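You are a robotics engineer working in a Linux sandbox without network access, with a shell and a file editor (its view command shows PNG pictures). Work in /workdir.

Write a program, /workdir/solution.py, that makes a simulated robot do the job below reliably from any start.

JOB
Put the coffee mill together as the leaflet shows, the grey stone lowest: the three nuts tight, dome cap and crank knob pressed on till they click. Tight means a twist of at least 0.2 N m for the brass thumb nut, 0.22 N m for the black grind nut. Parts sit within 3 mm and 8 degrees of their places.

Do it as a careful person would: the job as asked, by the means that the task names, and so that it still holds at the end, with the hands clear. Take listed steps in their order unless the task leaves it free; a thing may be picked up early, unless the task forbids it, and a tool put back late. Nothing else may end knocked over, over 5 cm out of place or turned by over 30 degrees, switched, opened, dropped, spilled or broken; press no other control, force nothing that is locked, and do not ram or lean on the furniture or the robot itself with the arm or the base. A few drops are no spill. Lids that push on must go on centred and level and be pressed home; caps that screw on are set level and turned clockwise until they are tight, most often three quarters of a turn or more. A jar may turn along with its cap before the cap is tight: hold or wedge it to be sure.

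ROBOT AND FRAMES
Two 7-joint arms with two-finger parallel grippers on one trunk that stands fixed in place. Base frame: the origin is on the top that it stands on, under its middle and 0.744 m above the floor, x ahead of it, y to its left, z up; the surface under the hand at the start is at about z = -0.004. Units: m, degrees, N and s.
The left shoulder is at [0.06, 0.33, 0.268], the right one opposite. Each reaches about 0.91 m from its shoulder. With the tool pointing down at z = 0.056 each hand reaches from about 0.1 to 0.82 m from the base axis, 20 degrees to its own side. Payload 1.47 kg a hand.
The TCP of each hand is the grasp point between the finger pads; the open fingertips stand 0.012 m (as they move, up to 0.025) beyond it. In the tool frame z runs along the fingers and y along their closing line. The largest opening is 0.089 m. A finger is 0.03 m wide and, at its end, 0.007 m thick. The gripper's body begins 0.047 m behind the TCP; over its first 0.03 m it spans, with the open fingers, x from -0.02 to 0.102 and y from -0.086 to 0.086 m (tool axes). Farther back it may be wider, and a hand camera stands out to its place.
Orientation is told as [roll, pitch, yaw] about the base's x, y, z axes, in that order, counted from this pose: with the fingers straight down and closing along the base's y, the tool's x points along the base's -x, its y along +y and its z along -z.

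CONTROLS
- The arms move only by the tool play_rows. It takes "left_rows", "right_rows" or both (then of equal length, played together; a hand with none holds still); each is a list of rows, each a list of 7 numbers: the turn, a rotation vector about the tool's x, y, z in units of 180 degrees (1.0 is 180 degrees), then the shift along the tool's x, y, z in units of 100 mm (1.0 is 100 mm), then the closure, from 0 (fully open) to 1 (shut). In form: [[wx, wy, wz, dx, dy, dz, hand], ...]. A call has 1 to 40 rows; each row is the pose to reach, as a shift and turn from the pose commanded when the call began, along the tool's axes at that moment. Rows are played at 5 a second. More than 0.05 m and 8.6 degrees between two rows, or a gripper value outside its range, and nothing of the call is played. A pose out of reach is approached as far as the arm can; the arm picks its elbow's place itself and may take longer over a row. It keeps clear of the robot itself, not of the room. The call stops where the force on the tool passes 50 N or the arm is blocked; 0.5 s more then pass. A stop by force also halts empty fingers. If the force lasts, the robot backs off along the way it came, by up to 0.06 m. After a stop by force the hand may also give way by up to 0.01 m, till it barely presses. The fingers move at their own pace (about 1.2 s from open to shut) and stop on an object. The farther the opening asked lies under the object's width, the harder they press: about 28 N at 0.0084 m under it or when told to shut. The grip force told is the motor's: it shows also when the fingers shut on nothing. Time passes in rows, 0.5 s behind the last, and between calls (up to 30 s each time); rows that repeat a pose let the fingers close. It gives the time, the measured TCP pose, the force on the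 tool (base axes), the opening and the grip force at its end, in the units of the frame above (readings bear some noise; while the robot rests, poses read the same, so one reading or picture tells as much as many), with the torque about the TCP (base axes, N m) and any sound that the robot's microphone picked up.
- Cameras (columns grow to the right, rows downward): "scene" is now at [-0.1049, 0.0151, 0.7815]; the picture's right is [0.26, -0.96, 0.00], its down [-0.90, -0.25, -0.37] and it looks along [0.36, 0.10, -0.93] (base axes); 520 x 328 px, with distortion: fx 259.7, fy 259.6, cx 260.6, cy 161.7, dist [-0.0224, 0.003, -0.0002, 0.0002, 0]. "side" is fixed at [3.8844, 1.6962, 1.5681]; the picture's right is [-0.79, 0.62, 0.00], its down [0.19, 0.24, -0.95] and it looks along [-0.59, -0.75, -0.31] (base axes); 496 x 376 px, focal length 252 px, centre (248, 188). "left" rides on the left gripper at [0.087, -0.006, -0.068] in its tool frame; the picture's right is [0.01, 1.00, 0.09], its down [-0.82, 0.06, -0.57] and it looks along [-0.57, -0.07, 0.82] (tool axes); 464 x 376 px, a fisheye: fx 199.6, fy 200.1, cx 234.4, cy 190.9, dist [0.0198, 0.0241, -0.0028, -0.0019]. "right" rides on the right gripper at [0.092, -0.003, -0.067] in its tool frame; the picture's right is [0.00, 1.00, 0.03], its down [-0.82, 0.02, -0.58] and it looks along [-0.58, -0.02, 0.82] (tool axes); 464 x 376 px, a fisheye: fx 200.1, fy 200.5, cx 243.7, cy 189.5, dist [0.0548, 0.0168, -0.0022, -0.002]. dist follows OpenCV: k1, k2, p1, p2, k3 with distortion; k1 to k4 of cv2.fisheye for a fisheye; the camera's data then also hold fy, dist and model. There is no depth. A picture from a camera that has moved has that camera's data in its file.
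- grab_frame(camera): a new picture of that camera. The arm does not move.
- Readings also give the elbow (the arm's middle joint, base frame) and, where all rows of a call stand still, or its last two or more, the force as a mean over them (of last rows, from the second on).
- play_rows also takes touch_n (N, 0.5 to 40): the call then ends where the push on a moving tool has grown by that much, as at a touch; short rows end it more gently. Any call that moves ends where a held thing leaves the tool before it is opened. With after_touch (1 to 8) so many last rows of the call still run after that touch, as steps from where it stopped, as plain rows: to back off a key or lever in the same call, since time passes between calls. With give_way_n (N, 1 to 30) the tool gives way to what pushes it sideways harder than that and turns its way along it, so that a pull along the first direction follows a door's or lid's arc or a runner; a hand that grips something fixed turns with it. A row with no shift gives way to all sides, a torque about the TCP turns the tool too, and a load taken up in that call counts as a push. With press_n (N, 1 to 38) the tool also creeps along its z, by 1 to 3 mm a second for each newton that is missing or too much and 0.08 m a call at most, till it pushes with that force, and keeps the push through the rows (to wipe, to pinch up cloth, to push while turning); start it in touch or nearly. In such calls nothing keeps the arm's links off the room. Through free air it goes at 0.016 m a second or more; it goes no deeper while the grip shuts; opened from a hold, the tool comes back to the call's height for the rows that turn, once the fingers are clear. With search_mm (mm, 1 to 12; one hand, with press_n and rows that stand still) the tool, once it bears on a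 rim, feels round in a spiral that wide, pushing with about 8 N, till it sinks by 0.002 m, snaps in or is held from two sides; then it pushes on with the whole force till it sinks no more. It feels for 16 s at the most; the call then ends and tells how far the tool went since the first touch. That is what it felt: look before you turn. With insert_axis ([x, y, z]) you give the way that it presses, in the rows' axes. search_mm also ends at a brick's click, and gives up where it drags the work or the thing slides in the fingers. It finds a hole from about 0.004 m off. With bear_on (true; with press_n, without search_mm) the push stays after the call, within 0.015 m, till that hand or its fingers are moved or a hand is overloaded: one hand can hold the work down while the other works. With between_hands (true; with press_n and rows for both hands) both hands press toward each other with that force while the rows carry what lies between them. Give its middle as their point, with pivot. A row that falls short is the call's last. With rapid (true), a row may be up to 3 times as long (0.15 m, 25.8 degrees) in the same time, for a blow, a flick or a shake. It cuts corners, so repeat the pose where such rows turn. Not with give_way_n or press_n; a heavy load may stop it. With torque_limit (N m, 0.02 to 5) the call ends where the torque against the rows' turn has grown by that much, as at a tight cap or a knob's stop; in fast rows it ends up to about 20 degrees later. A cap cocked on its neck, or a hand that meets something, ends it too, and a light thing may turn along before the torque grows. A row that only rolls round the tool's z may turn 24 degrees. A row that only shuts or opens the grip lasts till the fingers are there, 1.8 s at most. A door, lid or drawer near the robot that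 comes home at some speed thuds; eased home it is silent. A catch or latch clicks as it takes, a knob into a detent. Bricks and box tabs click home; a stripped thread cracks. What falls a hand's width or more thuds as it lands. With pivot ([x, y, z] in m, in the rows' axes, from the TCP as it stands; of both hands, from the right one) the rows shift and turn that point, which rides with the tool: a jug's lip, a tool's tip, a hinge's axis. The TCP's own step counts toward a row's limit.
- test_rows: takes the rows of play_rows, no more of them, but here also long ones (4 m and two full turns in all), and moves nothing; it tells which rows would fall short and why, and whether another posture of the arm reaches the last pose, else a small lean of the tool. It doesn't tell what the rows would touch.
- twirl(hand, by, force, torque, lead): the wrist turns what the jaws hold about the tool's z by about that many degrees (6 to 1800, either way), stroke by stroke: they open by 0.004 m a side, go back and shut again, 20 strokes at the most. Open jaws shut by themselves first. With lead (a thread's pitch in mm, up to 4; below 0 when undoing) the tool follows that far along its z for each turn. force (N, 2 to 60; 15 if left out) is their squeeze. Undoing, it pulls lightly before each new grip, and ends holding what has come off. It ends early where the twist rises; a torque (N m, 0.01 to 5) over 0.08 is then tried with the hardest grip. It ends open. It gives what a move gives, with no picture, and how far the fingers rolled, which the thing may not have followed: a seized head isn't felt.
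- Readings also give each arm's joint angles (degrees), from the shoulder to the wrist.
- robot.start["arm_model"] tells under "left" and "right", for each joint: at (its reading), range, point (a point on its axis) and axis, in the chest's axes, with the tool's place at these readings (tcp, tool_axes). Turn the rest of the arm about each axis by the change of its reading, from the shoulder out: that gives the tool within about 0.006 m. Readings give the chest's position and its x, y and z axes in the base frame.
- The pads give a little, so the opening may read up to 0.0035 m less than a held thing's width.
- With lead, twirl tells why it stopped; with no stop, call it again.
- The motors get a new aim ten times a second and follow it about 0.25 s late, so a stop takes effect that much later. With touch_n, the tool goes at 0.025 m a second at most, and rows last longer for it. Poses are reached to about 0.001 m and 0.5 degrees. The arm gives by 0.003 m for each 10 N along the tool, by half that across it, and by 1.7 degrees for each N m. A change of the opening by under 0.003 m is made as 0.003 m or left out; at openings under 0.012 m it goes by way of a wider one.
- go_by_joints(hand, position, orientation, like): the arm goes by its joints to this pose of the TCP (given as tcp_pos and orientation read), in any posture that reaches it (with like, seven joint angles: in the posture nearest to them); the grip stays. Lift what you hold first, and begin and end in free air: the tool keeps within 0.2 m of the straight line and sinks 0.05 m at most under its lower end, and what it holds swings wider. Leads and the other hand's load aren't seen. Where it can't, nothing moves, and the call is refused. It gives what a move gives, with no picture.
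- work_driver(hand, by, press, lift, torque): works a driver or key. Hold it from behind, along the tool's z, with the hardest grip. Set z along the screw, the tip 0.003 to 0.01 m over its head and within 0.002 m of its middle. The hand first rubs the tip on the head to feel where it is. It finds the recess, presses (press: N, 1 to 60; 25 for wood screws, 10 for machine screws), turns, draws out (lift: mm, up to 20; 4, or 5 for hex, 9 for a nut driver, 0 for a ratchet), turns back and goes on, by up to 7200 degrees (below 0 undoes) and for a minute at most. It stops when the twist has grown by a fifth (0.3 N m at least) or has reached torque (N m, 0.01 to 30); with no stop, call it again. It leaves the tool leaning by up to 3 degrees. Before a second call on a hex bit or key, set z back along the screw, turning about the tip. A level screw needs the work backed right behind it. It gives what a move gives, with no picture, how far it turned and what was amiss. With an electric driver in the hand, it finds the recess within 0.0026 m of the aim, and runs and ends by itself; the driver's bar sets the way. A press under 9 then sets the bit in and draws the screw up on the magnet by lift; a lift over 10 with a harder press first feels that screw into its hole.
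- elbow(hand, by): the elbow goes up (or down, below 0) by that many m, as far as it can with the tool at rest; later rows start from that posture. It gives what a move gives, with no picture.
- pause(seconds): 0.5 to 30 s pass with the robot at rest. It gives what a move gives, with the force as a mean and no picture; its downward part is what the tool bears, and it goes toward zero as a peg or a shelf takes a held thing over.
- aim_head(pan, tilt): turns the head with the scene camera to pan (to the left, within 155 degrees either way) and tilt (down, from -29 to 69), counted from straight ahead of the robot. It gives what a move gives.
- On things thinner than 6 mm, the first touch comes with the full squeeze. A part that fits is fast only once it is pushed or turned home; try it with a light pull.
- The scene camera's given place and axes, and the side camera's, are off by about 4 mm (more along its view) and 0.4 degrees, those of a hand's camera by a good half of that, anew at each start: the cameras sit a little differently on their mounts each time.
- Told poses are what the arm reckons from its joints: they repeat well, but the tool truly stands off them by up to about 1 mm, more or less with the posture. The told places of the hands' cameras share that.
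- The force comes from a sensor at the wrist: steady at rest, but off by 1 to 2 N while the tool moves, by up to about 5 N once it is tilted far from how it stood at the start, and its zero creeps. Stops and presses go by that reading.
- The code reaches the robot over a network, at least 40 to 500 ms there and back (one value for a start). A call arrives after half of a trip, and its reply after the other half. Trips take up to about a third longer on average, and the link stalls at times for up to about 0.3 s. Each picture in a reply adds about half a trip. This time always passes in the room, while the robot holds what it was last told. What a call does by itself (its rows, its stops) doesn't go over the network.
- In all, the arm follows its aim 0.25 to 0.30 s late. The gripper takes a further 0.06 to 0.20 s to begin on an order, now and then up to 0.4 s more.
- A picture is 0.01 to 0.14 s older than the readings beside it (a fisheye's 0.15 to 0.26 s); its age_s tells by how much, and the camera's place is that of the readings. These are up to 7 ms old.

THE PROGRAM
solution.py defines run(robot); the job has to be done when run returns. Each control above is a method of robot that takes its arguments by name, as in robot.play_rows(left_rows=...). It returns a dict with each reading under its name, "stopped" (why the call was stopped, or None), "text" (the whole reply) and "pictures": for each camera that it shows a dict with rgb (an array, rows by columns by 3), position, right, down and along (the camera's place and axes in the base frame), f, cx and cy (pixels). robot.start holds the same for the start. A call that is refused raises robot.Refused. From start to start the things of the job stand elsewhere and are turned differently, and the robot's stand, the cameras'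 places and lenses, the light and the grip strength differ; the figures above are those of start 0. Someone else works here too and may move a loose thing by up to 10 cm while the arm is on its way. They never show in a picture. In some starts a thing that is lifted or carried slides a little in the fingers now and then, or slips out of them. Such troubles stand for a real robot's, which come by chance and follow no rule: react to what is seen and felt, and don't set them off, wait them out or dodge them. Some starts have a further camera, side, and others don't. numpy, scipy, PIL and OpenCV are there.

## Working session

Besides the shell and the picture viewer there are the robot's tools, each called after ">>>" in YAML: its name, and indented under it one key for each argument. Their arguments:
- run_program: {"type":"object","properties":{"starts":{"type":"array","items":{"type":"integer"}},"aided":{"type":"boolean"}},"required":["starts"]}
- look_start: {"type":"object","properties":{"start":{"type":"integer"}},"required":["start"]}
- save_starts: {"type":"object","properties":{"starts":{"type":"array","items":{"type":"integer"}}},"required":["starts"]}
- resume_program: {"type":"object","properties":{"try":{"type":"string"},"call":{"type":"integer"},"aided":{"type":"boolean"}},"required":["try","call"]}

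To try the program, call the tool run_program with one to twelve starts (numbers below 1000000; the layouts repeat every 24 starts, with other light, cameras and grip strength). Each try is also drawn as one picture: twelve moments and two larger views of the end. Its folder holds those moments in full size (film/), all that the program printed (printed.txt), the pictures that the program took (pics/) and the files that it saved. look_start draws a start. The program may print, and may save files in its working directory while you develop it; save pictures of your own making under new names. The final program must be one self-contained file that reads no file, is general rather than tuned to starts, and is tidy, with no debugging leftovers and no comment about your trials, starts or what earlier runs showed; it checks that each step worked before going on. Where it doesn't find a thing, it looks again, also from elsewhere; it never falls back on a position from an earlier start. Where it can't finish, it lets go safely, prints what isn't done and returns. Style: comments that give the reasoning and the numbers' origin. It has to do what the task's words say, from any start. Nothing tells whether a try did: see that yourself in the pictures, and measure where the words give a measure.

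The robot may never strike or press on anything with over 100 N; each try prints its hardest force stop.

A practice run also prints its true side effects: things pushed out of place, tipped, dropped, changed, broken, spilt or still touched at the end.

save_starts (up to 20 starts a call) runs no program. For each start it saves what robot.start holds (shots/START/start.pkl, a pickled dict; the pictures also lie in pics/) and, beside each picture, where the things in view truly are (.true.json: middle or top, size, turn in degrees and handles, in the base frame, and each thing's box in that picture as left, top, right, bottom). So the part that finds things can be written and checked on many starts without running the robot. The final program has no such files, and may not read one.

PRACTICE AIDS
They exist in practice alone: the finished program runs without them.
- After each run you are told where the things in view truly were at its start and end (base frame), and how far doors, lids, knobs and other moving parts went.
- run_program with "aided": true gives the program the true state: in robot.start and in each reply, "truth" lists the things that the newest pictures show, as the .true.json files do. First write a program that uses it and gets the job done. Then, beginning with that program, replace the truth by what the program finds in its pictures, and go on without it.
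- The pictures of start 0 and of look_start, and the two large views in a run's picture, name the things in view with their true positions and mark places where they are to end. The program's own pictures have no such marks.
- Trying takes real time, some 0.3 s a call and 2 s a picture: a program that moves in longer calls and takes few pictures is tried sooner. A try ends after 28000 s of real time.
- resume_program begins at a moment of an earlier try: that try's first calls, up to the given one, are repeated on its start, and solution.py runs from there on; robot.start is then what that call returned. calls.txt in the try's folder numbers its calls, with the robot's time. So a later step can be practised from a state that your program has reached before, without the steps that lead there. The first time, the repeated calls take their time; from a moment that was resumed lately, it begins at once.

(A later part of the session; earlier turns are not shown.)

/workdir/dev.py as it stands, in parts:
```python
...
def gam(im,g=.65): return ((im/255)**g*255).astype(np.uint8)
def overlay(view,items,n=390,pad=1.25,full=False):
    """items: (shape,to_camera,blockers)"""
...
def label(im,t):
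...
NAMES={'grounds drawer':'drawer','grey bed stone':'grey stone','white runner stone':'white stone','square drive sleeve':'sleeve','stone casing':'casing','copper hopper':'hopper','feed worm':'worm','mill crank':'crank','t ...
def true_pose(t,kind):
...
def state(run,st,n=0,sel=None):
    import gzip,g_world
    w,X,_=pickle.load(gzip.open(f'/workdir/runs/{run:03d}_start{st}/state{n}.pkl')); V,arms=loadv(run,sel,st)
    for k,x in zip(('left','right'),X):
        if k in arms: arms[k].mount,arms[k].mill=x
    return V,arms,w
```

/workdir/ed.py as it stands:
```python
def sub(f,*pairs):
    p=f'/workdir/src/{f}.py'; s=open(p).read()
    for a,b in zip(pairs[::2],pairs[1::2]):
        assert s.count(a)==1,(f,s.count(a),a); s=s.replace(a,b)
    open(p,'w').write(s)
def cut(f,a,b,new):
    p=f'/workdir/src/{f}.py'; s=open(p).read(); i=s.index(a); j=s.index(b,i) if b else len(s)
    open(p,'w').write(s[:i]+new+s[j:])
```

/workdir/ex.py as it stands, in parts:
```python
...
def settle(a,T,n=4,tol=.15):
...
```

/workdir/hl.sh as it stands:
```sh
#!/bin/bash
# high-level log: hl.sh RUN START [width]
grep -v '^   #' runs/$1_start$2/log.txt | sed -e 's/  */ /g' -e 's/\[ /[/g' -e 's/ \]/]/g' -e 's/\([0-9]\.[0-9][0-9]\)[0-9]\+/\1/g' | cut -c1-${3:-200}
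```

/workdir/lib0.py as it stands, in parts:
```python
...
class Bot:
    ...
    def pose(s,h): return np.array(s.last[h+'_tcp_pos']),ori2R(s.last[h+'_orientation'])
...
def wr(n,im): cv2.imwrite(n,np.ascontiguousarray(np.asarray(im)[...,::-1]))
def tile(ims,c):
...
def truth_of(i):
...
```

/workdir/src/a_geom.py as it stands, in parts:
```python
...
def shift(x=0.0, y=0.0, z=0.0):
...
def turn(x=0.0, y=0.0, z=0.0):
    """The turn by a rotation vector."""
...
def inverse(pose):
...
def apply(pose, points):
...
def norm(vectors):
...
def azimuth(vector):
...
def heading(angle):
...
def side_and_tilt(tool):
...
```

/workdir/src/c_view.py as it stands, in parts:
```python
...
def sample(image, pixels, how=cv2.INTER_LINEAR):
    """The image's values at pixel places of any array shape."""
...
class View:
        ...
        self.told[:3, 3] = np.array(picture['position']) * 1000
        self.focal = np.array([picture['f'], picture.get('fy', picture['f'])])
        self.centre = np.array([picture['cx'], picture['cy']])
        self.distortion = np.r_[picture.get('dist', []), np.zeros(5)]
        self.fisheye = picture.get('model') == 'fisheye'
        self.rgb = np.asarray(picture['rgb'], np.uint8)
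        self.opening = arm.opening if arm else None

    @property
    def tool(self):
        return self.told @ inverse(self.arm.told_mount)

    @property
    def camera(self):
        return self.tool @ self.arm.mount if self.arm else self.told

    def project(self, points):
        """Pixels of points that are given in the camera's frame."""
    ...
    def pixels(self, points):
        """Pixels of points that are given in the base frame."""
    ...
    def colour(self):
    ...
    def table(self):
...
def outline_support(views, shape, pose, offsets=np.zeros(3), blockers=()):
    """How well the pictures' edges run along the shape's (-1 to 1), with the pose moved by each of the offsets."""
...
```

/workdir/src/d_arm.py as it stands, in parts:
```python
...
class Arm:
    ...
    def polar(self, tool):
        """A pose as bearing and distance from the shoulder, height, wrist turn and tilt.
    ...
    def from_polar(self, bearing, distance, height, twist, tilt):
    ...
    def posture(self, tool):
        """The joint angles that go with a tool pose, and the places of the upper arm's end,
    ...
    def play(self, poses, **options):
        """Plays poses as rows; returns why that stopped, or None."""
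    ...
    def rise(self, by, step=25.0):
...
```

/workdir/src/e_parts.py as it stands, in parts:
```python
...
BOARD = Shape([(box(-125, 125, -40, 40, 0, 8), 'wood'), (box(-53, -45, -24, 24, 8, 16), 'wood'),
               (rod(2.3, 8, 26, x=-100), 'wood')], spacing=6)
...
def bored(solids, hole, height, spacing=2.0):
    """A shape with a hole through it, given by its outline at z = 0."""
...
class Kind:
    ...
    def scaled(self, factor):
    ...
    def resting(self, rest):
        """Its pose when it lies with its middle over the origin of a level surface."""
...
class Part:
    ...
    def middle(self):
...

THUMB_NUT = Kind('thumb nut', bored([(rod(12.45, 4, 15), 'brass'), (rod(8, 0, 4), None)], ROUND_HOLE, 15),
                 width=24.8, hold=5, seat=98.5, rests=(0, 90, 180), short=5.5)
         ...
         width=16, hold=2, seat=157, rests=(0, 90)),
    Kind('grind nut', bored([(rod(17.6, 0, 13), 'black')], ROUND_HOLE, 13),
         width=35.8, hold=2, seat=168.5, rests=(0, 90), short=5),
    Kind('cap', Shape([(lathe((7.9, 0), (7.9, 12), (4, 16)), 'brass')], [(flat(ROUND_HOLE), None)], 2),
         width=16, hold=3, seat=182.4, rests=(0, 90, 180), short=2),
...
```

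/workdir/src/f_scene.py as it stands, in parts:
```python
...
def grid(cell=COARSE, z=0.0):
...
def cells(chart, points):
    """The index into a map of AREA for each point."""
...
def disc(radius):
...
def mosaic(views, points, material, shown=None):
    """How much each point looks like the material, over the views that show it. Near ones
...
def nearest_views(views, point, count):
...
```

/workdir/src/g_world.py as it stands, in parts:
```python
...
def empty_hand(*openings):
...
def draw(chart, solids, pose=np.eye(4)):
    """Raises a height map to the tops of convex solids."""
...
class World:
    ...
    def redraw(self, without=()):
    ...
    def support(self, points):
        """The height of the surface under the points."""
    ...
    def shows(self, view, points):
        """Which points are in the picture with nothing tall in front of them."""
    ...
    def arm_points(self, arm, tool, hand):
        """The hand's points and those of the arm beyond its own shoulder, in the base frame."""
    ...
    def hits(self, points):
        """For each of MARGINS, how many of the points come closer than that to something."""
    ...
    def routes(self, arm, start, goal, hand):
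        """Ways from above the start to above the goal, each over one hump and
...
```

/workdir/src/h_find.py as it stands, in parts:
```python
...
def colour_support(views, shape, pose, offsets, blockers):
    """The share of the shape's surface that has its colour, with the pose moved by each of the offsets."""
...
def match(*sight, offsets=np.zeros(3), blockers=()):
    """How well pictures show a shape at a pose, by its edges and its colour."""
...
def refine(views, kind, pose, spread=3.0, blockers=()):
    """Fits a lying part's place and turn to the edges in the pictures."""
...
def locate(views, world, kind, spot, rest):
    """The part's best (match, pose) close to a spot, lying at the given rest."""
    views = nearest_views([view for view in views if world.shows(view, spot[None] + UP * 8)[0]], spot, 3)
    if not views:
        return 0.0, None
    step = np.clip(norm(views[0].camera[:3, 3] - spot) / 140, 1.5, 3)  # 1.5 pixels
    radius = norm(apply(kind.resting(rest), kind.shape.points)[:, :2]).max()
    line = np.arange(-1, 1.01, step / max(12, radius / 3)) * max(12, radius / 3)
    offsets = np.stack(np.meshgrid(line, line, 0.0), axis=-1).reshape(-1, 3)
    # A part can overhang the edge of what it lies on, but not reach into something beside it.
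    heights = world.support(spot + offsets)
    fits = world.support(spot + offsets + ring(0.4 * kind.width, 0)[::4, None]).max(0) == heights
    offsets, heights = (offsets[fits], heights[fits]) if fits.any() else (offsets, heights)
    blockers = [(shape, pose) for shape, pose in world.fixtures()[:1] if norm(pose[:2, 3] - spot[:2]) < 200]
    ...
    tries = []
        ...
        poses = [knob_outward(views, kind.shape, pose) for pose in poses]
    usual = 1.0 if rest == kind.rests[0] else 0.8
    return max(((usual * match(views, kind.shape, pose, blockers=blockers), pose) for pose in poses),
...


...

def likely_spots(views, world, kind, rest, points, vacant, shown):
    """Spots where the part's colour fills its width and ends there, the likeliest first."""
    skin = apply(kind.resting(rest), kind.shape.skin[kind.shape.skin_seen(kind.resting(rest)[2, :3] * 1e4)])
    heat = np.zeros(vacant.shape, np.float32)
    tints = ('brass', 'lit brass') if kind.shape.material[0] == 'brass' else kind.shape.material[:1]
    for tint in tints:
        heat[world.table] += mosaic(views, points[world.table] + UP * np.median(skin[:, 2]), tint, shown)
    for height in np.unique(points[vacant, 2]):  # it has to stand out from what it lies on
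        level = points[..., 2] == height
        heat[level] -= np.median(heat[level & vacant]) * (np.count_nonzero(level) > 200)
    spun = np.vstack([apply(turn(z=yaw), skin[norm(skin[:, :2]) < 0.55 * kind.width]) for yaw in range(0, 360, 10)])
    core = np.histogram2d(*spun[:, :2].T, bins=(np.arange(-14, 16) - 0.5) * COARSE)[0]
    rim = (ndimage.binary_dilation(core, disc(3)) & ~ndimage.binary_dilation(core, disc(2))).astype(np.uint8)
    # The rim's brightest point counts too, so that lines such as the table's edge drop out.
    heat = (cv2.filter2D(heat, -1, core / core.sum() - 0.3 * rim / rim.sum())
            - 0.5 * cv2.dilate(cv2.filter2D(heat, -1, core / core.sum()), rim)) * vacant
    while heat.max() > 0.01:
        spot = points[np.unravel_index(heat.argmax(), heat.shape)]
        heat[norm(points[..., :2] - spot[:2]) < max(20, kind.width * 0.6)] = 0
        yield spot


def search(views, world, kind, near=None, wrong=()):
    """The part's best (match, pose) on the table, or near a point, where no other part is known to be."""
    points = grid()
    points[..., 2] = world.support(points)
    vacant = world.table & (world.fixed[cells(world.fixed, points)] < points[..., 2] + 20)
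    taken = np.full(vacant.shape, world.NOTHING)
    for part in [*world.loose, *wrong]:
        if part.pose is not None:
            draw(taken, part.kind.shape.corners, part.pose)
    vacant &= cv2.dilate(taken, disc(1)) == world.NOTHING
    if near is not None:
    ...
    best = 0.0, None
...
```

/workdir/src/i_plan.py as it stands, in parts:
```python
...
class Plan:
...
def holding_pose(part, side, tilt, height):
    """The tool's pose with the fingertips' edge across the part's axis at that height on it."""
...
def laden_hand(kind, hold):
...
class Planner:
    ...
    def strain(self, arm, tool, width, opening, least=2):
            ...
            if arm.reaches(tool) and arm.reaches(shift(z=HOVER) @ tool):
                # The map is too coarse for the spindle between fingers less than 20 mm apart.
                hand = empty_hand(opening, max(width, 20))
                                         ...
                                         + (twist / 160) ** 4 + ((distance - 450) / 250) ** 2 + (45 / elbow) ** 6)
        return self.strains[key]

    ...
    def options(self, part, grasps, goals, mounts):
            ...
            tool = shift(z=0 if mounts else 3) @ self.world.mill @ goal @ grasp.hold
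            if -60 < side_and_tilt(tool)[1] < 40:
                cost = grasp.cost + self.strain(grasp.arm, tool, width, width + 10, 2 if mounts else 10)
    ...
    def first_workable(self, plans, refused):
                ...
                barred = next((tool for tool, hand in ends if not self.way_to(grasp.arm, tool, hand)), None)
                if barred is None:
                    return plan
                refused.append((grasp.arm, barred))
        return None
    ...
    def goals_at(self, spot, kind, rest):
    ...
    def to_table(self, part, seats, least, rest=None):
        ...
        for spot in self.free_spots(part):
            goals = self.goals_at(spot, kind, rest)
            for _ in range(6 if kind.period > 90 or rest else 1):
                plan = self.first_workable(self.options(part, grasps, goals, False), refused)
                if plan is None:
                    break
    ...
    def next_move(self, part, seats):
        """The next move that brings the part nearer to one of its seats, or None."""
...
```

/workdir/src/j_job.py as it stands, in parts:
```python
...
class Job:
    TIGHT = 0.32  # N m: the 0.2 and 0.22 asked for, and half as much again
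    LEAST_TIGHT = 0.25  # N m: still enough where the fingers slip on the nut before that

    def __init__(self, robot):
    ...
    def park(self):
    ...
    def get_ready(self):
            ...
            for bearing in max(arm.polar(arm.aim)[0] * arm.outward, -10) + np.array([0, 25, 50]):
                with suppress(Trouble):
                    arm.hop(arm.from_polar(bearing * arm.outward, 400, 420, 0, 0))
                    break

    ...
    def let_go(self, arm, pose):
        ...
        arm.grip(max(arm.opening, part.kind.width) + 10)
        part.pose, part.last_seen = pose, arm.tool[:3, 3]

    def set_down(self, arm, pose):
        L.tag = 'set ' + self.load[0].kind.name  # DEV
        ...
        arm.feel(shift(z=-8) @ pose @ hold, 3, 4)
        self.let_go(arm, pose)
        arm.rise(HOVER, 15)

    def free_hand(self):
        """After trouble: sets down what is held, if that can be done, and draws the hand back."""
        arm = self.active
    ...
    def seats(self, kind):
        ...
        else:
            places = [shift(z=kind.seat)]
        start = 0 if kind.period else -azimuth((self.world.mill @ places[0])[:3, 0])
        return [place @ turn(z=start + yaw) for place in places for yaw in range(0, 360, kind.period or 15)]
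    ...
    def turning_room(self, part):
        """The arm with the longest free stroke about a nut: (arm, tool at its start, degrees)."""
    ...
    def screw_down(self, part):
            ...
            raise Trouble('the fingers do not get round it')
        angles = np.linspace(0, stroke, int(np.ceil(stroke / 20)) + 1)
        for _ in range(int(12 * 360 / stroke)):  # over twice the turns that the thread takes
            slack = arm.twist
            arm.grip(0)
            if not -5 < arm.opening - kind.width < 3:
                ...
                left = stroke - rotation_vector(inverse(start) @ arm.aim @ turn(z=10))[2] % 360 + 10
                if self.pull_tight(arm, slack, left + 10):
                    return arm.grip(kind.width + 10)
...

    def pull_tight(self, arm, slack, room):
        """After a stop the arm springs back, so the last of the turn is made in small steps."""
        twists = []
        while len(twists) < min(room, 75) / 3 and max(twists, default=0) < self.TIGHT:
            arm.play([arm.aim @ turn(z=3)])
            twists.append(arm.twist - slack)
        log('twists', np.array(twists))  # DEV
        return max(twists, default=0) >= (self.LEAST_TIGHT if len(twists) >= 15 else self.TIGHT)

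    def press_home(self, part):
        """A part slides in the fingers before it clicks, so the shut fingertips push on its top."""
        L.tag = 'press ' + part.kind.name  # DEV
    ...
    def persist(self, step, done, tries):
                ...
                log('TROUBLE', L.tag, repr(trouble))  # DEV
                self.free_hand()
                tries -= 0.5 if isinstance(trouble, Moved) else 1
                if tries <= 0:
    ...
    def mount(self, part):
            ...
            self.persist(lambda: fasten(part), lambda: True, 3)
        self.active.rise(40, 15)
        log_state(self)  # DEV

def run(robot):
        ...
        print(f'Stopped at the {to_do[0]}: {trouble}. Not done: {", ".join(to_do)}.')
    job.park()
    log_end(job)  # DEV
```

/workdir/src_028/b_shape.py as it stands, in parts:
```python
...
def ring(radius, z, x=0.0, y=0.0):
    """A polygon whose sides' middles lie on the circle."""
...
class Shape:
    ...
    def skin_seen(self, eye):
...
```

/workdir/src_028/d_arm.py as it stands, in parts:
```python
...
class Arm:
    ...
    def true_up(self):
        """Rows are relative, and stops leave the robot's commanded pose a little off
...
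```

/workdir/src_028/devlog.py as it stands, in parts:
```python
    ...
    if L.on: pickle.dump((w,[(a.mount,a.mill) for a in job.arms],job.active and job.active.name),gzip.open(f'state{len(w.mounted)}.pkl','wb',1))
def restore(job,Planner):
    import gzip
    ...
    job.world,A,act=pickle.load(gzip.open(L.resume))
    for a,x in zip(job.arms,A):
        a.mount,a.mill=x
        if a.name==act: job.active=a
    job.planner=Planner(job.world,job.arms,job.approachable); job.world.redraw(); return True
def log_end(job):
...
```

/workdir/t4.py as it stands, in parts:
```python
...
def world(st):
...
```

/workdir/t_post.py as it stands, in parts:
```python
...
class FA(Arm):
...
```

View /workdir/v/a.png

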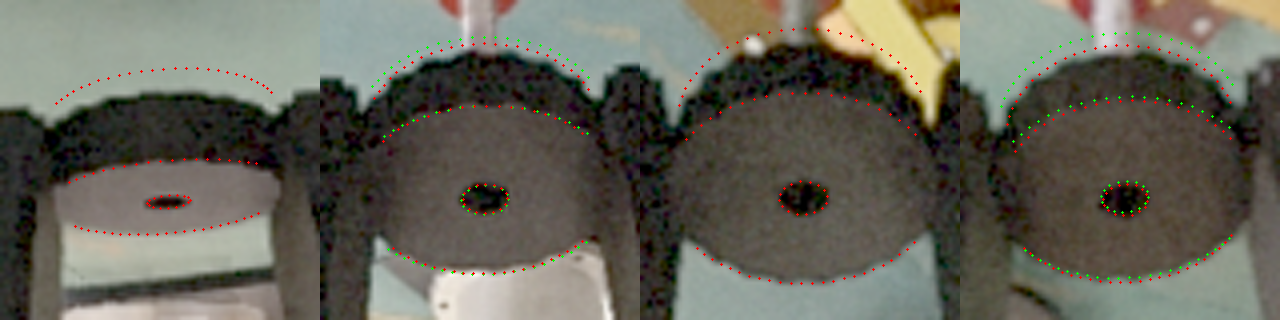

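```bash
cd /workdir && python - <<'E'
from ed import *
sub('e_parts',"bored([(rod(17.6, 0, 13), 'black')], ROUND_HOLE, 13)","bored([(rod(17.6, 3.5, 13), 'black'), (rod(8, 0, 3.5), None)], ROUND_HOLE, 13)",
'''    @property
    def rest(self):''','''    def settle(self, height):
        """Lets it come to rest on a level surface."""
        yaw = azimuth(self.pose[:3, 1]) - 90
        self.pose = shift(*self.middle[:2], height) @ turn(z=yaw) @ self.kind.resting(self.rest)

    @property
    def rest(self):''')
sub('i_plan',"if -60 < side_and_tilt(tool)[1] < 40:","if -60 < side_and_tilt(tool)[1] < 50:",
'''            goals = self.goals_at(spot, kind, rest)
            for _''','''            goals = self.goals_at(spot, kind, rest)
            if part.rest - rest == 90 and kind.height < 3 * kind.width:
                goals += self.goals_at(spot, kind, rest + 10)  # a squat part tips the last bit by itself
            for _''')
sub('j_job','''        self.let_go(arm, pose)
        arm.rise(HOVER, 15)
''','''        self.let_go(arm, pose).settle(self.world.table_z)
        arm.rise(HOVER, 15)
''','''        part.pose, part.last_seen = pose, arm.tool[:3, 3]
''','''        part.pose, part.last_seen = pose, arm.tool[:3, 3]
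        return part
''','''            places = [shift(z=kind.seat)]
''','''            places = [shift(z=kind.seat) @ turn(z=self.DRAG if kind.name in self.ROTOR else 0)]
''','''    LEAST_TIGHT = 0.25  # N m: still enough where the fingers slip on the nut before that
''','''    LEAST_TIGHT = 0.26  # N m: still enough where the fingers slip on the nut before that
    ROTOR = 'sleeve', 'white stone', 'worm', 'crank'
    DRAG = 4.5  # the grind nut drags the rotor clockwise by 3 to 7 degrees, so that is set back beforehand
''')
cut('j_job','    def pull_tight(','    def press_home(','''    def pull_tight(self, arm, slack, room):
        """After a stop the arm springs back, so the last of the turn is made in small steps."""
        twists, most = [], 0.0
        while len(twists) < min(room, 90) / 3 and most < self.TIGHT:
            arm.play([arm.aim @ turn(z=3)])
            twists.append(arm.twist - slack)
            most = max(most, sum(twists[-3:]) / 3)  # single readings scatter by 0.03 N m
        log('twists', np.array(twists), slack)  # DEV
        return most >= (self.LEAST_TIGHT if len(twists) >= 30 else self.TIGHT)

''')
sub('j_job','''        angles = np.linspace(0, stroke, int(np.ceil(stroke / 20)) + 1)
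''','''        angles, slack = np.linspace(0, stroke, int(np.ceil(stroke / 20)) + 1), []
''',"            slack = arm.twist\n","            slack.append(arm.twist)\n","self.pull_tight(arm, slack, left + 10)","self.pull_tight(arm, np.median(slack), left + 10)",
'''        self.active.rise(40, 15)
''','''        self.free_hand()
''','"""After trouble: sets down what is held, if that can be done, and draws the hand back."""','"""Sets down what is held, if that can be done, and draws the hand back."""',
'''    job.park()
    log_end''','''    with suppress(Trouble):
        job.park()
    log_end''')
E
python t8.py 28:100 28:108 28:113 27:109 | grep grind; sed -n 5,30p t4.py | cut -c1-220
```

```text
grind nut .(12,2)(5,12) (8,4)(6,3)(7,4) (6,2)(7,3)(9,3) .(8,5)(6,4) (7,3)(6,2)(5,2)
def dry(W):
    arms=[FA('left'),FA('right')]; J=Job.__new__(Job); J.world=W; J.crank_turn=lambda:0
    P=J.planner=Planner(W,arms,lambda a,t,h:W.route(a,a.aim,t,h) is not None); J.approachable=P.approachable; J.arms=arms; J.active=None
    for a in arms: a.mill=W.mill
    out=[]
    for part in list(W.loose):
        seats=J.seats(part.kind)
        for n in range(8):
            t=time.time(); plan=P.next_move(part,seats)
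            if plan is None: out.append(f'{part.kind.name} NONE {time.time()-t:.0f}s'); plan=Plan(part,None,seats[0],True)
            else:
                g=plan.grasp; out.append(f"{plan.part.kind.name[:6]}{'' if plan.mounts else '>T'} {g.arm.name[0]} c{g.cost:.0f}"+(f" t{g.arm.polar(plan.part.pose@g.hold)[4]:.0f}" if not plan.mounts else '')+(f' {time.tim
            plan.part.pose=W.mill@plan.goal; print(out[-1],end=', ',flush=True)
            if plan.mounts: break
        W.loose.remove(part); W.mounted.append(part)
        if 'nut' in part.kind.name:
            try: a,_,s=J.turning_room(part); out.append(f'stroke {a.name[0]}{s}')
            except Trouble: out.append('stroke NONE')
    print([o for o in out if 'stroke' in o])
def build(st):
    V,arms=loadv(23,start=st); A_=list(arms.values())
    q,M,s=find_slab(V[::2],BODY,'dark',-4,(15,15,4,5,.04))
    s=calibrate(nearest_views(V[::2],M[:3,3],8),A_,M,s,{a:{100:-8,104:-6,113:-7.5}[st]+192*s for a in A_})
    W=World(V,A_[0].mill,s); W.board=find_board(V[::2],BOARD.scaled(s),W.table_z)
    W.charts=W.ground=W.fixed=None; pickle.dump(W,open(f'w{st}.pkl','wb'))
def world(st):
```

```bash
cd /workdir && python - <<'E'
from ed import *
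sub('devlog','''    for a,x in zip(job.arms,A):''','''    fresh(job.world)
    for a,x in zip(job.arms,A):''','job.approachable','job.way_to','def restore(','''def fresh(w):
    from e_parts import KINDS
    for p in w.loose+w.mounted: p.kind=next(k for k in KINDS if k.name==p.kind.name).scaled(w.scale)
def restore(''')
s=open('dev.py').read().replace("    return V,arms,w","    fresh(w)\n    return V,arms,w"); open('dev.py','w').write(s)
E
cat > t4.py <<'E'
# planner dry run on the worlds of earlier runs: t4.py RUN:START ...
from dev import *
from j_job import *
from t_post import FA
import sys
def fake(W):
    arms=[FA('left'),FA('right')]; J=Job.__new__(Job); J.world=W; J.crank_turn=lambda:0; J.arms=arms; J.active=None
    for a in arms: a.mill=W.mill; a.aim=a.from_polar(70*a.outward,420,420,0,0)
    J.way_to=lambda a,t,h:next(W.routes(a,a.aim,t,h),None); J.planner=Planner(W,arms,J.way_to); W.redraw(); return J
def dry(W):
    J=fake(W); P=J.planner; out=[]
    for part in list(W.loose):
        seats=J.seats(part.kind)
        for n in range(8):
            t=time.time(); plan=part.pose is not None and P.next_move(part,seats); t=time.time()-t
            if not plan: out.append(f'{part.kind.name} NONE {t:.0f}s'); plan=Plan(part,None,seats[0],True)
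            else:
                g=plan.grasp; a,b=(g.arm.polar(p@g.hold) for p in(plan.part.pose,W.mill@plan.goal))
                way=next(W.routes(g.arm,shift(z=30)@plan.part.pose@g.hold,shift(z=30)@W.mill@plan.goal@g.hold,laden_hand(plan.part.kind,g.hold)),None)
                if not plan.mounts or g.cost>3 or t>8 or not way: out.append(f"{plan.part.kind.name[:6]}{'' if plan.mounts else '>T'} {g.arm.name[0]} c{g.cost:.0f} r{a[1]:.0f} t{a[4]:.0f}"+(f'>{b[4]:.0f}' if abs(a[4]-b[4])>1 else '')+(f' {t:.0f}s' if t>8 else '')+('' if way else ' NOWAY'))
            plan.part.pose=W.mill@plan.goal
            if plan.mounts: break
            plan.part.settle(W.table_z)
        W.loose.remove(part); W.mounted.append(part)
        if 'nut' in part.kind.name:
            try: a,_,s=J.turning_room(part); out.append(f'{a.name[0]}{s}')
            except Trouble: out.append('stroke NONE')
    return ', '.join(out)
if __name__=='__main__':
    for a in sys.argv[1:]:
        run,st=map(int,a.split(':')); print(st,dry(state(run,st,0,[])[2]),flush=True)
E
(python t8.py 28:100 28:108 28:113 27:109 | grep grind; python t4.py 28:100 28:103 28:104 ) > /tmp/a.txt 2>&1 & python t4.py 28:108 28:113 28:115 28:118; wait; cat /tmp/a.txt
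```

```text
108 r140, l110, washer l c20 r365 t0, l280, knob>T l c3 r230 t35>-43 NOWAY
113 thumb >T r c14 r546 t-25, drawer>T l c1 r318 t15, l130, l110, washer l c21 r323 t-0, l280, knob>T l c2 r510 t25>-53
115 l130, l130, washer r c20 r350 t0, spacer NONE 0s, l280, cap>T l c1 r641 t0 40s, cap>T l c4 r486 t-55>25, cap>T r c3 r369 t25>-55, cap>T r c1 r480 t15, knob>T r c2 r530 t-15, knob>T l c3 r582 t-35>43
118 drawer>T l c5 r530 t-45, l90, r90, worm>T l c2 r153 t15, washer l c21 r493 t-0, spacer l c3 r449 t-0, l280, knob>T r c14 r546 t-45>33
grind nut ..(3,0) ... ..(5,2) ... ...
100 crank>T r c2 r599 t15, drawer>T l c0 r312 t-0, l130, thumb >T r c2 r483 t0, thumb >T l c2 r471 t25>-55, l110, washer r c20 r385 t-0, grind >T r c2 r362 t25, l280, knob>T l c4 r442 t-0, knob>T r c8 r479 t-35>43
103 thumb >T r c2 r438 t15, spacer>T r c3 r450 t-15, l90, l80, crank>T l c4 r648 t-25, washer l c21 r422 t-0, l280, knob>T l c2 r538 t25>-53
104 white  r c3 r108 t33, thumb >T l c3 r578 t15, l130, l130, crank l c4 r596 t0, washer r c21 r611 t0, l280, knob>T r c7 r856 t-45>33
```

```bash
cd /workdir && python - <<'E'
from ed import *
cut('i_plan','                # The map is too coarse','        return self.strains[key]','''                hits = self.world.hits(self.world.arm_points(arm, tool, empty_hand(opening)))
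                # The map is too coarse for the spindle between fingers less than 20 mm apart.
                if not hits[MARGINS.index(least)] and not self.world.hits(apply(tool, empty_hand(max(width, 20))))[1]:
                    (_, distance, _, twist, _), elbow = arm.polar(tool), arm.posture(tool)[0][3]
                    self.strains[key] = (self.CRAMP @ ((hits > 0) + hits / 100)
                                         + (twist / 160) ** 4 + ((distance - 450) / 250) ** 2 + (45 / elbow) ** 6)
''')
sub('i_plan','''                if barred is None:
                    return plan
                refused.append((grasp.arm, barred))''','''                (start, _), (end, laden) = ends
                if barred is None and any(self.world.routes(grasp.arm, start, end, laden)):
                    return plan
                refused.append((grasp.arm, end if barred is None else barred))''')
E
./hl.sh 028 115 110 | grep ' spacer\| cap' | head -14; cat > crop.py <<'E'
# crop.py RUN:START NAME [views]: crops round the true part
from dev import *
from j_job import *
import sys
ims=[]
for a in sys.argv[1:]:
    run,st,name,*sel=a.split(':'); sel=list(eval('['+sel[0]+']')) if sel else None
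    V,arms,w=state(int(run),st,0,sel or range(0,32,2)); w.redraw(); kind=next(k for k in KINDS if k.name==name).scaled(w.scale)
    t=[t for t in lib0.truth_of(int(st)%24) if NAMES.get(t['name'])==name][0]; pose=true_pose(t,kind); c=Part(kind,pose).middle
    for v in [V[i] for i in sel] if sel else nearest_views([v for v in V[:32:2] if w.shows(v,c[None])[0]],c,3):
        if sel: t=min([t for t in v.d['truth'] if NAMES.get(t['name'])==name] or [t],key=lambda t:norm(np.array(t['centre'])*1000-v.tool[:3,3])); pose=true_pose(t,kind); c=Part(kind,pose).middle
        h=int(max(14,np.ptp(kind.shape.points,axis=0).max()*200/norm(v.camera[:3,3]-c))); p=v.pixels(c).astype(int); q=refine([v],kind,pose,1.0)
        ims.append(label(cv2.resize(np.pad(gam(v.rgb),((h,h),(h,h),(0,0)))[p[1]:p[1]+2*h,p[0]:p[0]+2*h],(190,190),interpolation=cv2.INTER_CUBIC),f'{outline_support([v],kind.shape,q):.2f} {colour_support([v],kind.shape,q,np.zeros(3),()):.2f}'))
wr('v/a.png',tile(ims,min(6,len(ims))))
E
python crop.py 28:115:spacer 28:115:cap
```

```text
seen spacer 0.36 [343. 128. 63.] err[48.25 291.16 52.65] yaw -66 lean 0/0
seen cap 0.55 [210. -290. 4.] err[0.13 0.81 -0.02] yaw -63 lean 0/0
guess spacer 0.36 [343. 128. 63.] err[48.25 291.16 52.65] yaw -66 lean 0/0
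close spacer 0.15 [331. 124. 65.] err[36.21 286.65 54.67] yaw -31 lean 90/0
guess spacer 0.19 [277. -77. 12.] err[-17.93 85.78 2.07] yaw -29 lean 90/0
close spacer 0.20 [275. -71. 20.] err[-20.3 91.93 10.16] yaw 24 lean 90/0
guess spacer 0.17 [210. -290. 2.] err[-84.84 -127.22 -8.04] yaw -66 lean 0/0
close spacer 0.06 [205. -293. 2.] err[-89.71 -130.31 -8.04] yaw -66 lean 0/0
guess cap 0.55 [210. -290. 4.] err[0.13 0.81 -0.02] yaw -63 lean 0/0
close cap 0.42 [210. -293. 4.] err[-0.17 -2.21 -0.02] yaw -63 lean 180/0
```

View /workdir/v/a.png

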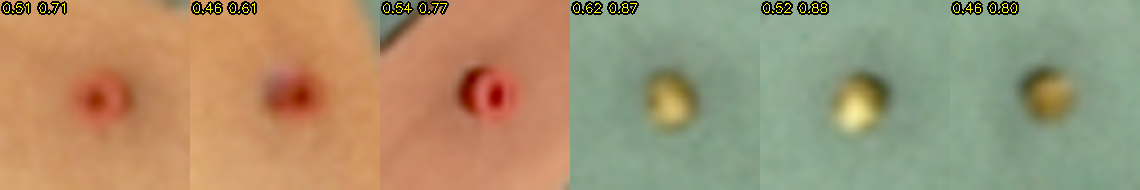

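```bash
cd /workdir && python - <<'E'
from dev import *
from j_job import *
sel=[int(l.split()[2]) for l in open('runs/028_start115/log.txt') if ' view ' in l and 'confirm cap' in l]
V,arms,w=state(28,115,0,[*range(0,32,2),*sel]); w.redraw(); views=V[:32:2]
kind=next(p.kind for p in w.loose if p.kind.name=='spacer'); t=[t for t in lib0.truth_of(19) if 'spacer' in t['name']][0]; c=np.array(t['centre'])*1000
print(c,w.support(c),w.table_z,apply(inverse(w.board),c),w.fixed[cells(w.fixed,c)],w.table[cells(w.table,c)])
search(views,w,kind); print([(round(s,2),p[:2,3].round().tolist()) for s,p in L.results if p is not None][:16])
kind=next(p.kind for p in w.loose if p.kind.name=='cap'); t=[t for t in lib0.truth_of(19) if 'dome' in t['name']][0]; ims=[]
for i in sel:
    v=V[i]
    for rest in(0,180):
        s,p=locate([v],w,kind,np.array(t['centre'])*1000,rest); print(v.arm.name,rest,round(s,2),Part(kind,p).middle-np.array(t['centre'])*1000); ims.append(overlay(v,[(kind.shape,inverse(v.camera)@p,())],260))
wr('v/a.png',tile(ims,4))
E
```

```text
[ 295. -163.   10.] 3.9814653396606445 -4.110381078634745 [46.52  7.56 14.11] 3.9814653 True
[(np.float64(0.11), [350.0, 63.0]), (np.float64(0.13), [349.0, 128.0]), (np.float64(0.16), [274.0, -77.0]), (np.float64(0.05), [788.0, -353.0]), (np.float64(0.04), [196.0, -379.0]), (np.float64(0.02), [356.0, 19.0]), (np.float64(0.05), [495.0, -362.0]), (np.float64(0.06), [345.0, -370.0]), (np.float64(0.05), [573.0, -276.0]), (np.float64(0.03), [422.0, -276.0]), (np.float64(0.1), [341.0, 200.0]), (np.float64(0.04), [275.0, -290.0]), (np.float64(0.06), [43.0, -384.0]), (np.float64(0.04), [-18.0, 386.0]), (np.float64(0.01), [754.0, 226.0]), (np.float64(0.09), [321.0, -232.0])]
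left 0 0.46 [-5.08 -2.51 -0.02]
left 180 0.34 [-0.62 -2.21 -0.02]
left 0 0.63 [ 0.55 -2.31 -0.02]
left 180 0.49 [ 0.71 -1.96 -0.02]
```

View /workdir/v/a.png

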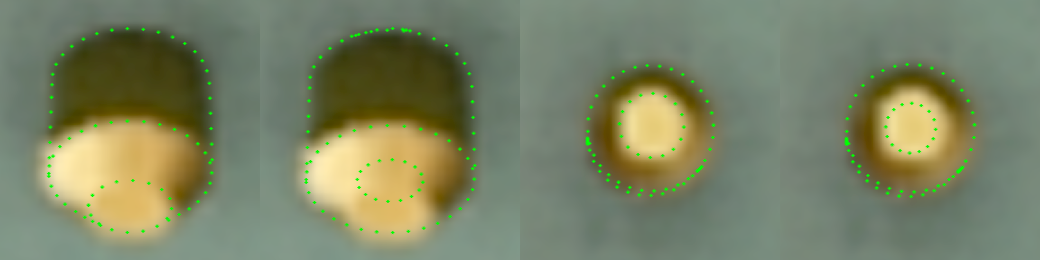

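```bash
cd /workdir && grep -n "^def mosaic" -A16 src/f_scene.py; grep -n "^def nearest_views" -A6 src/f_scene.py; python - <<'E'
from dev import *
from j_job import *
for st in (115,100,108,118):
    V,arms,w=state(28,st,0,range(0,32,2)); w.redraw(); views=V[:32:2]
    t=[t for t in lib0.truth_of(st%24) if 'spacer' in t['name']][0]; c=np.array(t['centre'])*1000
    f=lambda x:(x*100).round().astype(int).tolist()
    print(st,[(f(sample(v.colour,v.pixels(c+ring(5,6))).mean(0)),f(sample(v.colour,v.pixels(apply(w.board,ring(20,8,x=30)))).mean(0))) for v in nearest_views(views,c,3)])
print([t['size'] for t in lib0.truth_of(19) if 'dome' in t['name']])
E
```

```text
26:def mosaic(views, points, material, shown=None):
27-    """How much each point looks like the material, over the views that show it. Near ones
28-    count most, and what is only seen from over a metre away fades."""
29-    total, weights = 0.0, 1.0
30-    for k, view in enumerate(views):
31-        pixels = view.pixels(points)
32-        weight = (view.free(pixels) if shown is None else shown[k]) * (1000 / norm(points - view.camera[:3, 3])) ** 4
33-        total, weights = total + weight * view.likeness(pixels, material), weights + weight
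34-    return total / weights
35-
36-
37-def nearest_views(views, point, count):
38-    showing = [view for view in views if view.free(view.pixels(point[None]))[0]]
39-    return sorted(showing, key=lambda view: norm(view.camera[:3, 3] - point))[:count]
40-
41-
42-def stereo_points(first, second):
37:def nearest_views(views, point, count):
38-    showing = [view for view in views if view.free(view.pixels(point[None]))[0]]
39-    return sorted(showing, key=lambda view: norm(view.camera[:3, 3] - point))[:count]
40-
41-
42-def stereo_points(first, second):
43-    """Points on the patterned surfaces and edges that two pictures from nearby places show."""
115 [([100, -30, -23], [61, -32, 12]), ([106, -36, -41], [64, -37, 4]), ([113, -11, -22], [69, -22, 5])]
100 [([90, 5, -37], [43, -30, 10]), ([67, 4, -48], [43, -30, -9]), ([82, 7, -45], [36, -26, 13])]
108 [([109, -15, -40], [40, -51, 20]), ([83, -13, -32], [37, -50, 23]), ([115, -6, -48], [51, -63, 12])]
118 [([82, -11, -6], [38, -72, 11]), ([79, -12, -32], [34, -71, -1]), ([66, -12, -42], [30, -59, 2])]
[[0.016, 0.016, 0.016]]
```

```bash
cd /workdir && cat > t10.py <<'E'
from dev import *
from j_job import *
import sys,h_find
def blobs(views, world, kind, rest, points, vacant, shown):
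    skin = apply(kind.resting(rest), kind.shape.skin[kind.shape.skin_seen(kind.resting(rest)[2, :3] * 1e4)])
    tops = points[world.table] + UP * np.median(skin[:, 2])
    heat = np.zeros(vacant.shape, np.float32); colour=np.zeros(vacant.shape+(3,),np.float32)
    tints = ('brass', 'lit brass') if kind.shape.material[0] == 'brass' else kind.shape.material[:1]
    for tint in tints: heat[world.table] += mosaic(views, tops, tint, shown)
    tot=0;W=1
    for v,s in zip(views,shown):
        wt=s*(1000/norm(tops-v.camera[:3,3]))**4; tot=tot+wt[:,None]*sample(v.colour,v.pixels(tops)); W=W+wt
    colour[world.table]=tot/W[:,None]*[1,1,.5]
    spun = np.vstack([apply(turn(z=yaw), skin[norm(skin[:, :2]) < 0.55 * kind.width]) for yaw in range(0, 360, 10)])
    core = np.histogram2d(*spun[:, :2].T, bins=(np.arange(-14, 16) - 0.5) * COARSE)[0]; core/=core.sum()
    middle=cv2.filter2D(colour,-1,core); R=.55*kind.width/COARSE+2.5
    contrast=np.sort([norm(middle-np.roll(colour,(R*heading(a)[:2]).round().astype(int),(0,1))) for a in range(0,360,20)],axis=0)[:4].mean(0)
    heat=cv2.filter2D(heat,-1,core)*contrast/(contrast+.3)*vacant
    while heat.max() > 0.005:
        spot = points[np.unravel_index(heat.argmax(), heat.shape)]
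        heat[norm(points[..., :2] - spot[:2]) < max(20, kind.width * 0.6)] = 0
        yield spot
R={}
for a in sys.argv[1:]:
    run,st=map(int,a.split(':')); V,arms,w=state(run,st,0,range(0,32,2)); views=V[:32:2]; w.redraw()
    points = grid(); points[..., 2] = w.support(points)
    vacant = w.table & (w.fixed[cells(w.fixed, points)] < points[..., 2] + 20)
    shown = [w.shows(view, points[w.table] + UP * 8) for view in views]
    P=[(next(k for k in KINDS if k.name==NAMES[t['name']]).scaled(w.scale),t) for t in lib0.truth_of(st%24) if t['name'] in NAMES]
    taken = np.full(vacant.shape, w.NOTHING)
    for k,t in sorted(P,key=lambda p:-np.prod(np.ptp(p[0].shape.points,axis=0)[:2])):
        p=Part(k,true_pose(t,k)); vac=vacant&(cv2.dilate(taken,disc(1))==w.NOTHING); o=[]
        for f in(likely_spots,blobs):
            o.append(next((str(i) for i,s in zip(range(40),f(views,w,k,p.rest,points,vac,shown)) if norm((s-p.middle)[:2])<max(12,k.width/2)),'X'))
        R.setdefault(k.name,[]).append('/'.join(o)); draw(taken,k.shape.corners,p.pose)
for k,v in R.items(): print(k,*[x if x!='0/0' else '.' for x in v])
E
python t10.py 28:100 28:103 28:104 28:108 28:113 28:115 28:118 27:109
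```

```text
hopper 4/2 4/2 5/2 2/14 3/2 3/2 3/2 3/2
drawer . . . . 0/1 . . .
crank 1/2 2/5 2/3 3/3 1/1 2/2 2/2 2/2
casing . . . . . . . .
grey stone . . . . . . . .
white stone . . 1/0 . . . . .
grind nut . . . . . . . .
knob . . . . . . . .
thumb nut . . . . . . 1/0 . . . 1/0 . . . . .
washer . . . . . . . .
worm . . . . 0/1 . 0/1 .
spacer . . . . . X/0 . .
cap . . . . . . . .
sleeve 6/22 0/3 0/2 . 1/2 1/4 0/3 0/2
```

```bash
cd /workdir && python - <<'E'
from ed import *
sub('f_scene','''    """How much each point looks like the material, over the views that show it. Near ones
    count most, and what is only seen from over a metre away fades."""''','''    """How much each point looks like the material (with None: its colour), over the views
    that show it. Near ones count most, and what is only seen from over a metre away fades."""''',
'''        total, weights = total + weight * view.likeness(pixels, material), weights + weight
''','''        value = view.likeness(pixels, material) if material else sample(view.colour, pixels).T
        total, weights = total + weight * value, weights + weight
''')
cut('h_find','def likely_spots(','def search(','''def likely_spots(views, world, kind, rest, points, vacant, shown):
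    """Spots where the part's colour fills its width, the likeliest first. In turn those are
    taken where that colour ends at its rim, and those that differ from what is round them."""
    skin = apply(kind.resting(rest), kind.shape.skin[kind.shape.skin_seen(kind.resting(rest)[2, :3] * 1e4)])
    tops = points[world.table] + UP * np.median(skin[:, 2])
    likeness, colour = np.zeros(vacant.shape), np.zeros(points.shape)
    colour[world.table] = mosaic(views, tops, None, shown).T * [1, 1, 0.5]
    for tint in ('brass', 'lit brass') if kind.shape.material[0] == 'brass' else kind.shape.material[:1]:
        likeness[world.table] += mosaic(views, tops, tint, shown)
    spun = np.vstack([apply(turn(z=yaw), skin[norm(skin[:, :2]) < 0.55 * kind.width]) for yaw in range(0, 360, 10)])
    core = np.histogram2d(*spun[:, :2].T, bins=(np.arange(-14, 16) - 0.5) * COARSE)[0] / len(spun)

    middle, reach = cv2.filter2D(colour, -1, core), 0.55 * kind.width / COARSE + 2.5
    contrast = np.sort([norm(middle - np.roll(colour, (reach * heading(angle)[:2]).round().astype(int), (0, 1)))
                        for angle in range(0, 360, 20)], axis=0)[:4].mean(0)
    blobs = cv2.filter2D(likeness, -1, core) * contrast / (contrast + 0.3)

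    for height in np.unique(points[vacant, 2]):  # it has to stand out from what it lies on
        level = points[..., 2] == height
        likeness[level] -= np.median(likeness[level & vacant]) * (np.count_nonzero(level) > 200)
    rim = (ndimage.binary_dilation(core, disc(3)) & ~ndimage.binary_dilation(core, disc(2))).astype(np.uint8)
    # The rim's brightest point counts too, so that lines such as the table's edge drop out.
    patches = (cv2.filter2D(likeness, -1, core - 0.3 * rim / rim.sum())
               - 0.5 * cv2.dilate(cv2.filter2D(likeness, -1, core), rim))

    for heat in itertools.cycle((patches, blobs)):
        spot = points[np.unravel_index((heat * vacant).argmax(), heat.shape)]
        vacant = vacant & (norm(points[..., :2] - spot[:2]) > max(20, kind.width * 0.6))
        yield spot


''')
sub('h_find',"usual = 1.0 if rest == kind.rests[0] else 0.8","usual = 1.0 if rest == kind.rests[0] else 0.65 if rest == 180 else 0.8")
E
grep -n "def fitdims" -A16 dev.py | head -5; python t9.py cap 28:100 28:108 28:113 27:109 >/dev/null; cp v/a.png v/b.png;  python t9.py knob 28:100 28:108 27:109 >/dev/null; python t9.py 'thumb nut' 28:100 28:108 28:113 27:109 > /dev/null; python -c "
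import cv2,numpy as np
cv2.imwrite('v/a.png',cv2.resize(np.vstack([cv2.imread('v/b.png')[40:280],cv2.imread('v/a.png')[40:280]]),None,fx=.85,fy=.85,interpolation=cv2.INTER_AREA))"
```

```text
34:def fitdims(make,sights,d0,spread,reaches=(4,3,3,2,2,1.5,1.5,1.5)):
35-    """make(d)->Shape; sights(values,shape); fits dims + pose. dims by edge-normal displacement."""
36-    names=list(d0); d=np.array([d0[k] for k in names],float); dd0=d.copy(); spread=np.array(spread,float); values=np.zeros(len(spread))
37-    from scipy.spatial import cKDTree
38-    for reach in reaches:
```

View /workdir/v/a.png

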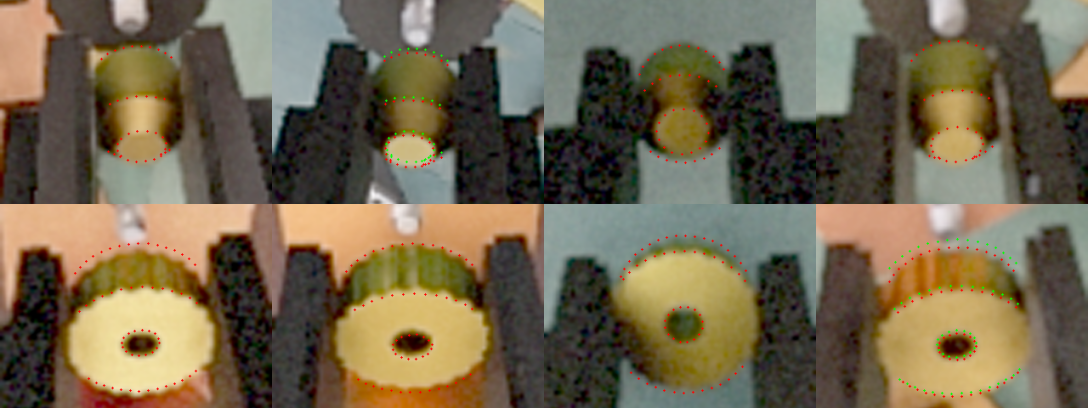

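```bash
cd /workdir && python - <<'E'
from ed import *
sub('e_parts',"[(rod(12.45, 4, 15), 'brass'), (rod(8, 0, 4), None)]","[(rod(12.2, 5, 15), 'brass'), (rod(8, 0, 5), None)]","(7.9, 12), (4, 16)","(7.9, 11.6), (4.3, 16)")
E
python t4.py 28:108 28:113 > /tmp/a.txt 2>&1 & python t1.py 28:100 28:113 28:115; wait; cat /tmp/a.txt; cat solution.py; python -m pyflakes src/j_job.py 2>/dev/null | grep -v "may be undefined\|import \*" | head; grep -n "true_up\|wait=\|\.route(\|unfold\|swing(" src/*.py; du -sh runs; df -h /workdir | tail -1
```

```text
100 thumb  41/28 BAD(d5 l0 y95), sleeve 31/31 BAD(d428 l0 y6)
113 sleeve 24/28 BAD(d551 l90 y8)
115 sleeve 18/13
108 r140, l110, washer l c20 r365 t0, l280, knob>T l c3 r230 t35>-43
113 thumb >T r c12 r546 t-25, drawer>T l c1 r318 t15, l130, l110, washer l c21 r323 t-0, l280, knob>T l c2 r510 t25>-53
import sys; sys.path.insert(0,'/workdir/src')
from j_job import *
src/j_job.py:261:        arm.true_up()
2.0G	runs
/dev/vda        252G  3.4G   78G   5% /
```

```bash
cd /workdir && python - <<'E'
from ed import *
sub('j_job','        arm.true_up()\n','')
E
cat > t11.py <<'E'
# re-score the close-up confirmations of a run
from dev import *
from j_job import *
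import re,sys
for a in sys.argv[1:]:
    run,st=map(int,a.split(':')); lines=open(f'runs/{run:03d}_start{st}/log.txt').read().split('\n'); C=[]
    for l in lines:
        if l.startswith('STATE'): break
        m=re.match(r'guess (.*?) (\d\S+) \[(.*?)\] *(err\[(.*?)\])?',l)
        if m: C.append((m[1],np.array(m[3].split(),float),[]))
        if ' view ' in l and 'confirm' in l: C[-1][2].append(int(l.split()[2]))
    V,arms,w=state(run,st,0,[i for c in C for i in c[2]]); w.redraw(); o=[]
    for name,spot,sel in C:
        if not sel: continue
        kind=next(p.kind for p in w.loose if p.kind.name==name); views=[V[i] for i in sel]
        s,p=max((locate(views,w,kind,spot,r) for r in kind.rests),key=first_item)
        d=min(norm(np.array(t['centre'])*1000-spot) for t in lib0.truth_of(st%24) if NAMES.get(t['name'])==name)
        if d>15 or s<.42: o.append(f"{name[:6]} {s*100:.0f} e{outline_support(views,kind.shape,p)*100:.0f}"+(f' FALSE{spot.astype(int).tolist()}' if d>15 else ''))
    print(st,', '.join(o))
E
python t11.py 28:100 28:103 28:104 28:108 28:113 28:115 28:118 27:109 & python - <<'E'
from t4 import *
_,_,w=state(28,108,10,[]); J=fake(w); P=J.planner; part=next(p for p in w.loose if p.kind.name=='washer'); P.redraw([part])
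print(apply(inverse(w.board),part.middle),azimuth(w.board[:3,0]))
for side in range(0,180,15):
    t=holding_pose(part,side,0,part.kind.hold); print(side,w.hits(apply(t,empty_hand(45)))[:3],w.hits(apply(t,empty_hand(25.5)))[:2],end='; ')
E
wait
```

```text
[-56.4    4.45  18.61] -130.13929092265798
0 [0 0 4] [7 9]; 15 [ 0  1 10] [ 9 14]; 30 [ 4  6 14] [18 20]; 45 [ 5  7 17] [12 15]; 60 [ 7  8 14] [12 15]; 75 [ 2  5 17] [10 18]; 90 [ 4  5 11] [10 13]; 105 [0 2 4] [ 9 10]; 120 [0 0 0] [2 5]; 135 [0 0 0] [0 0]; 150 [0 0 0] [0 0]; 165 [0 0 1] [5 6]; 100 knob 37 e44, thumb  26 e48, sleeve 39 e59
103 
104 knob 39 e51, sleeve 35 e64
108 
113 sleeve 23 e40
115 spacer 15 e16 FALSE[343, 128, 63], spacer 19 e31 FALSE[277, -77, 12], spacer 6 e48 FALSE[210, -290, 2], cap 33 e68
118 knob 39 e48, sleeve 40 e69
109 knob 37 e41, sleeve 42 e56
```

```bash
cd /workdir && python - <<'E'
from t4 import *
ims=[]
for run,st in [(28,s) for s in(100,103,104,108,113,115,118)]+[(27,109)]:
    V,_,w=state(run,st,0,range(0,32,2)); T={NAMES.get(t['name'],t['name']):t for t in lib0.truth_of(st%24)}
    print(st,round(w.scale,2),*[apply(inverse(w.board),np.array(T[n]['centre'])*1000).round().astype(int) for n in('washer','sleeve')],[(t['size'],) for n,t in T.items() if 'board' in n])
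    if st in(108,113,118,103):
        v=nearest_views(V[:32:2],w.board[:3,3],1)[0]; ims.append(overlay(v,[(BOARD.scaled(w.scale),inverse(v.camera)@w.board,())],300,1.05))
wr('v/a.png',tile(ims,4))
E
grep -n "^def find_board" -A14 src/f_scene.py
```

```text
100 0.99 [-48  -3  18] [-87  -5  47] []
103 0.93 [-47   4  16] [-105   -9   43] []
104 1.04 [-56  -1  18] [-122    0   49] []
108 1.06 [-56   5  19] [-115   -3   50] []
113 1.05 [-53   1  18] [-105    0   48] []
115 1.01 [-49   6  17] [-118    6   47] []
118 0.93 [-47   0  16] [-109    7   43] [([0.233, 0.074, 0.024],)]
109 1.0 [-46   0  17] [-111   12   46] []
121:def find_board(views, shape, table_z):
122-    """The board's rib and peg are faint and may carry parts, so the end
123-    that they are at is taken to be the one with more edges of any kind."""
124-    def clutter(pose):
125-        points = apply(pose, shape.edge[shape.edge[:, 2] > 10])
126-        return sum(norm(sample(slope, view.pixels(points))) @ view.free(view.pixels(points))
127-                   for view in nearest_views(views, pose[:3, 3], 4) for slope in view.slopes)
128-
129-    support, pose, _ = find_slab(views, shape, 'copper', table_z, (15, 15, 0.01, 5, 0.0001))
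130-    log('board', support, [clutter(p) for p in (pose, pose @ turn(z=180))])  # DEV
131-    return max(pose, pose @ turn(z=180), key=clutter) if support > 0.45 else None
132-
133-
134-FINGERTIPS = Shape([(box(-14.75, 14.75, 44.8, 49.9, -4, 11.1) * [1, sign, 1], None) for sign in (1, -1)], spacing=2)
135-
```

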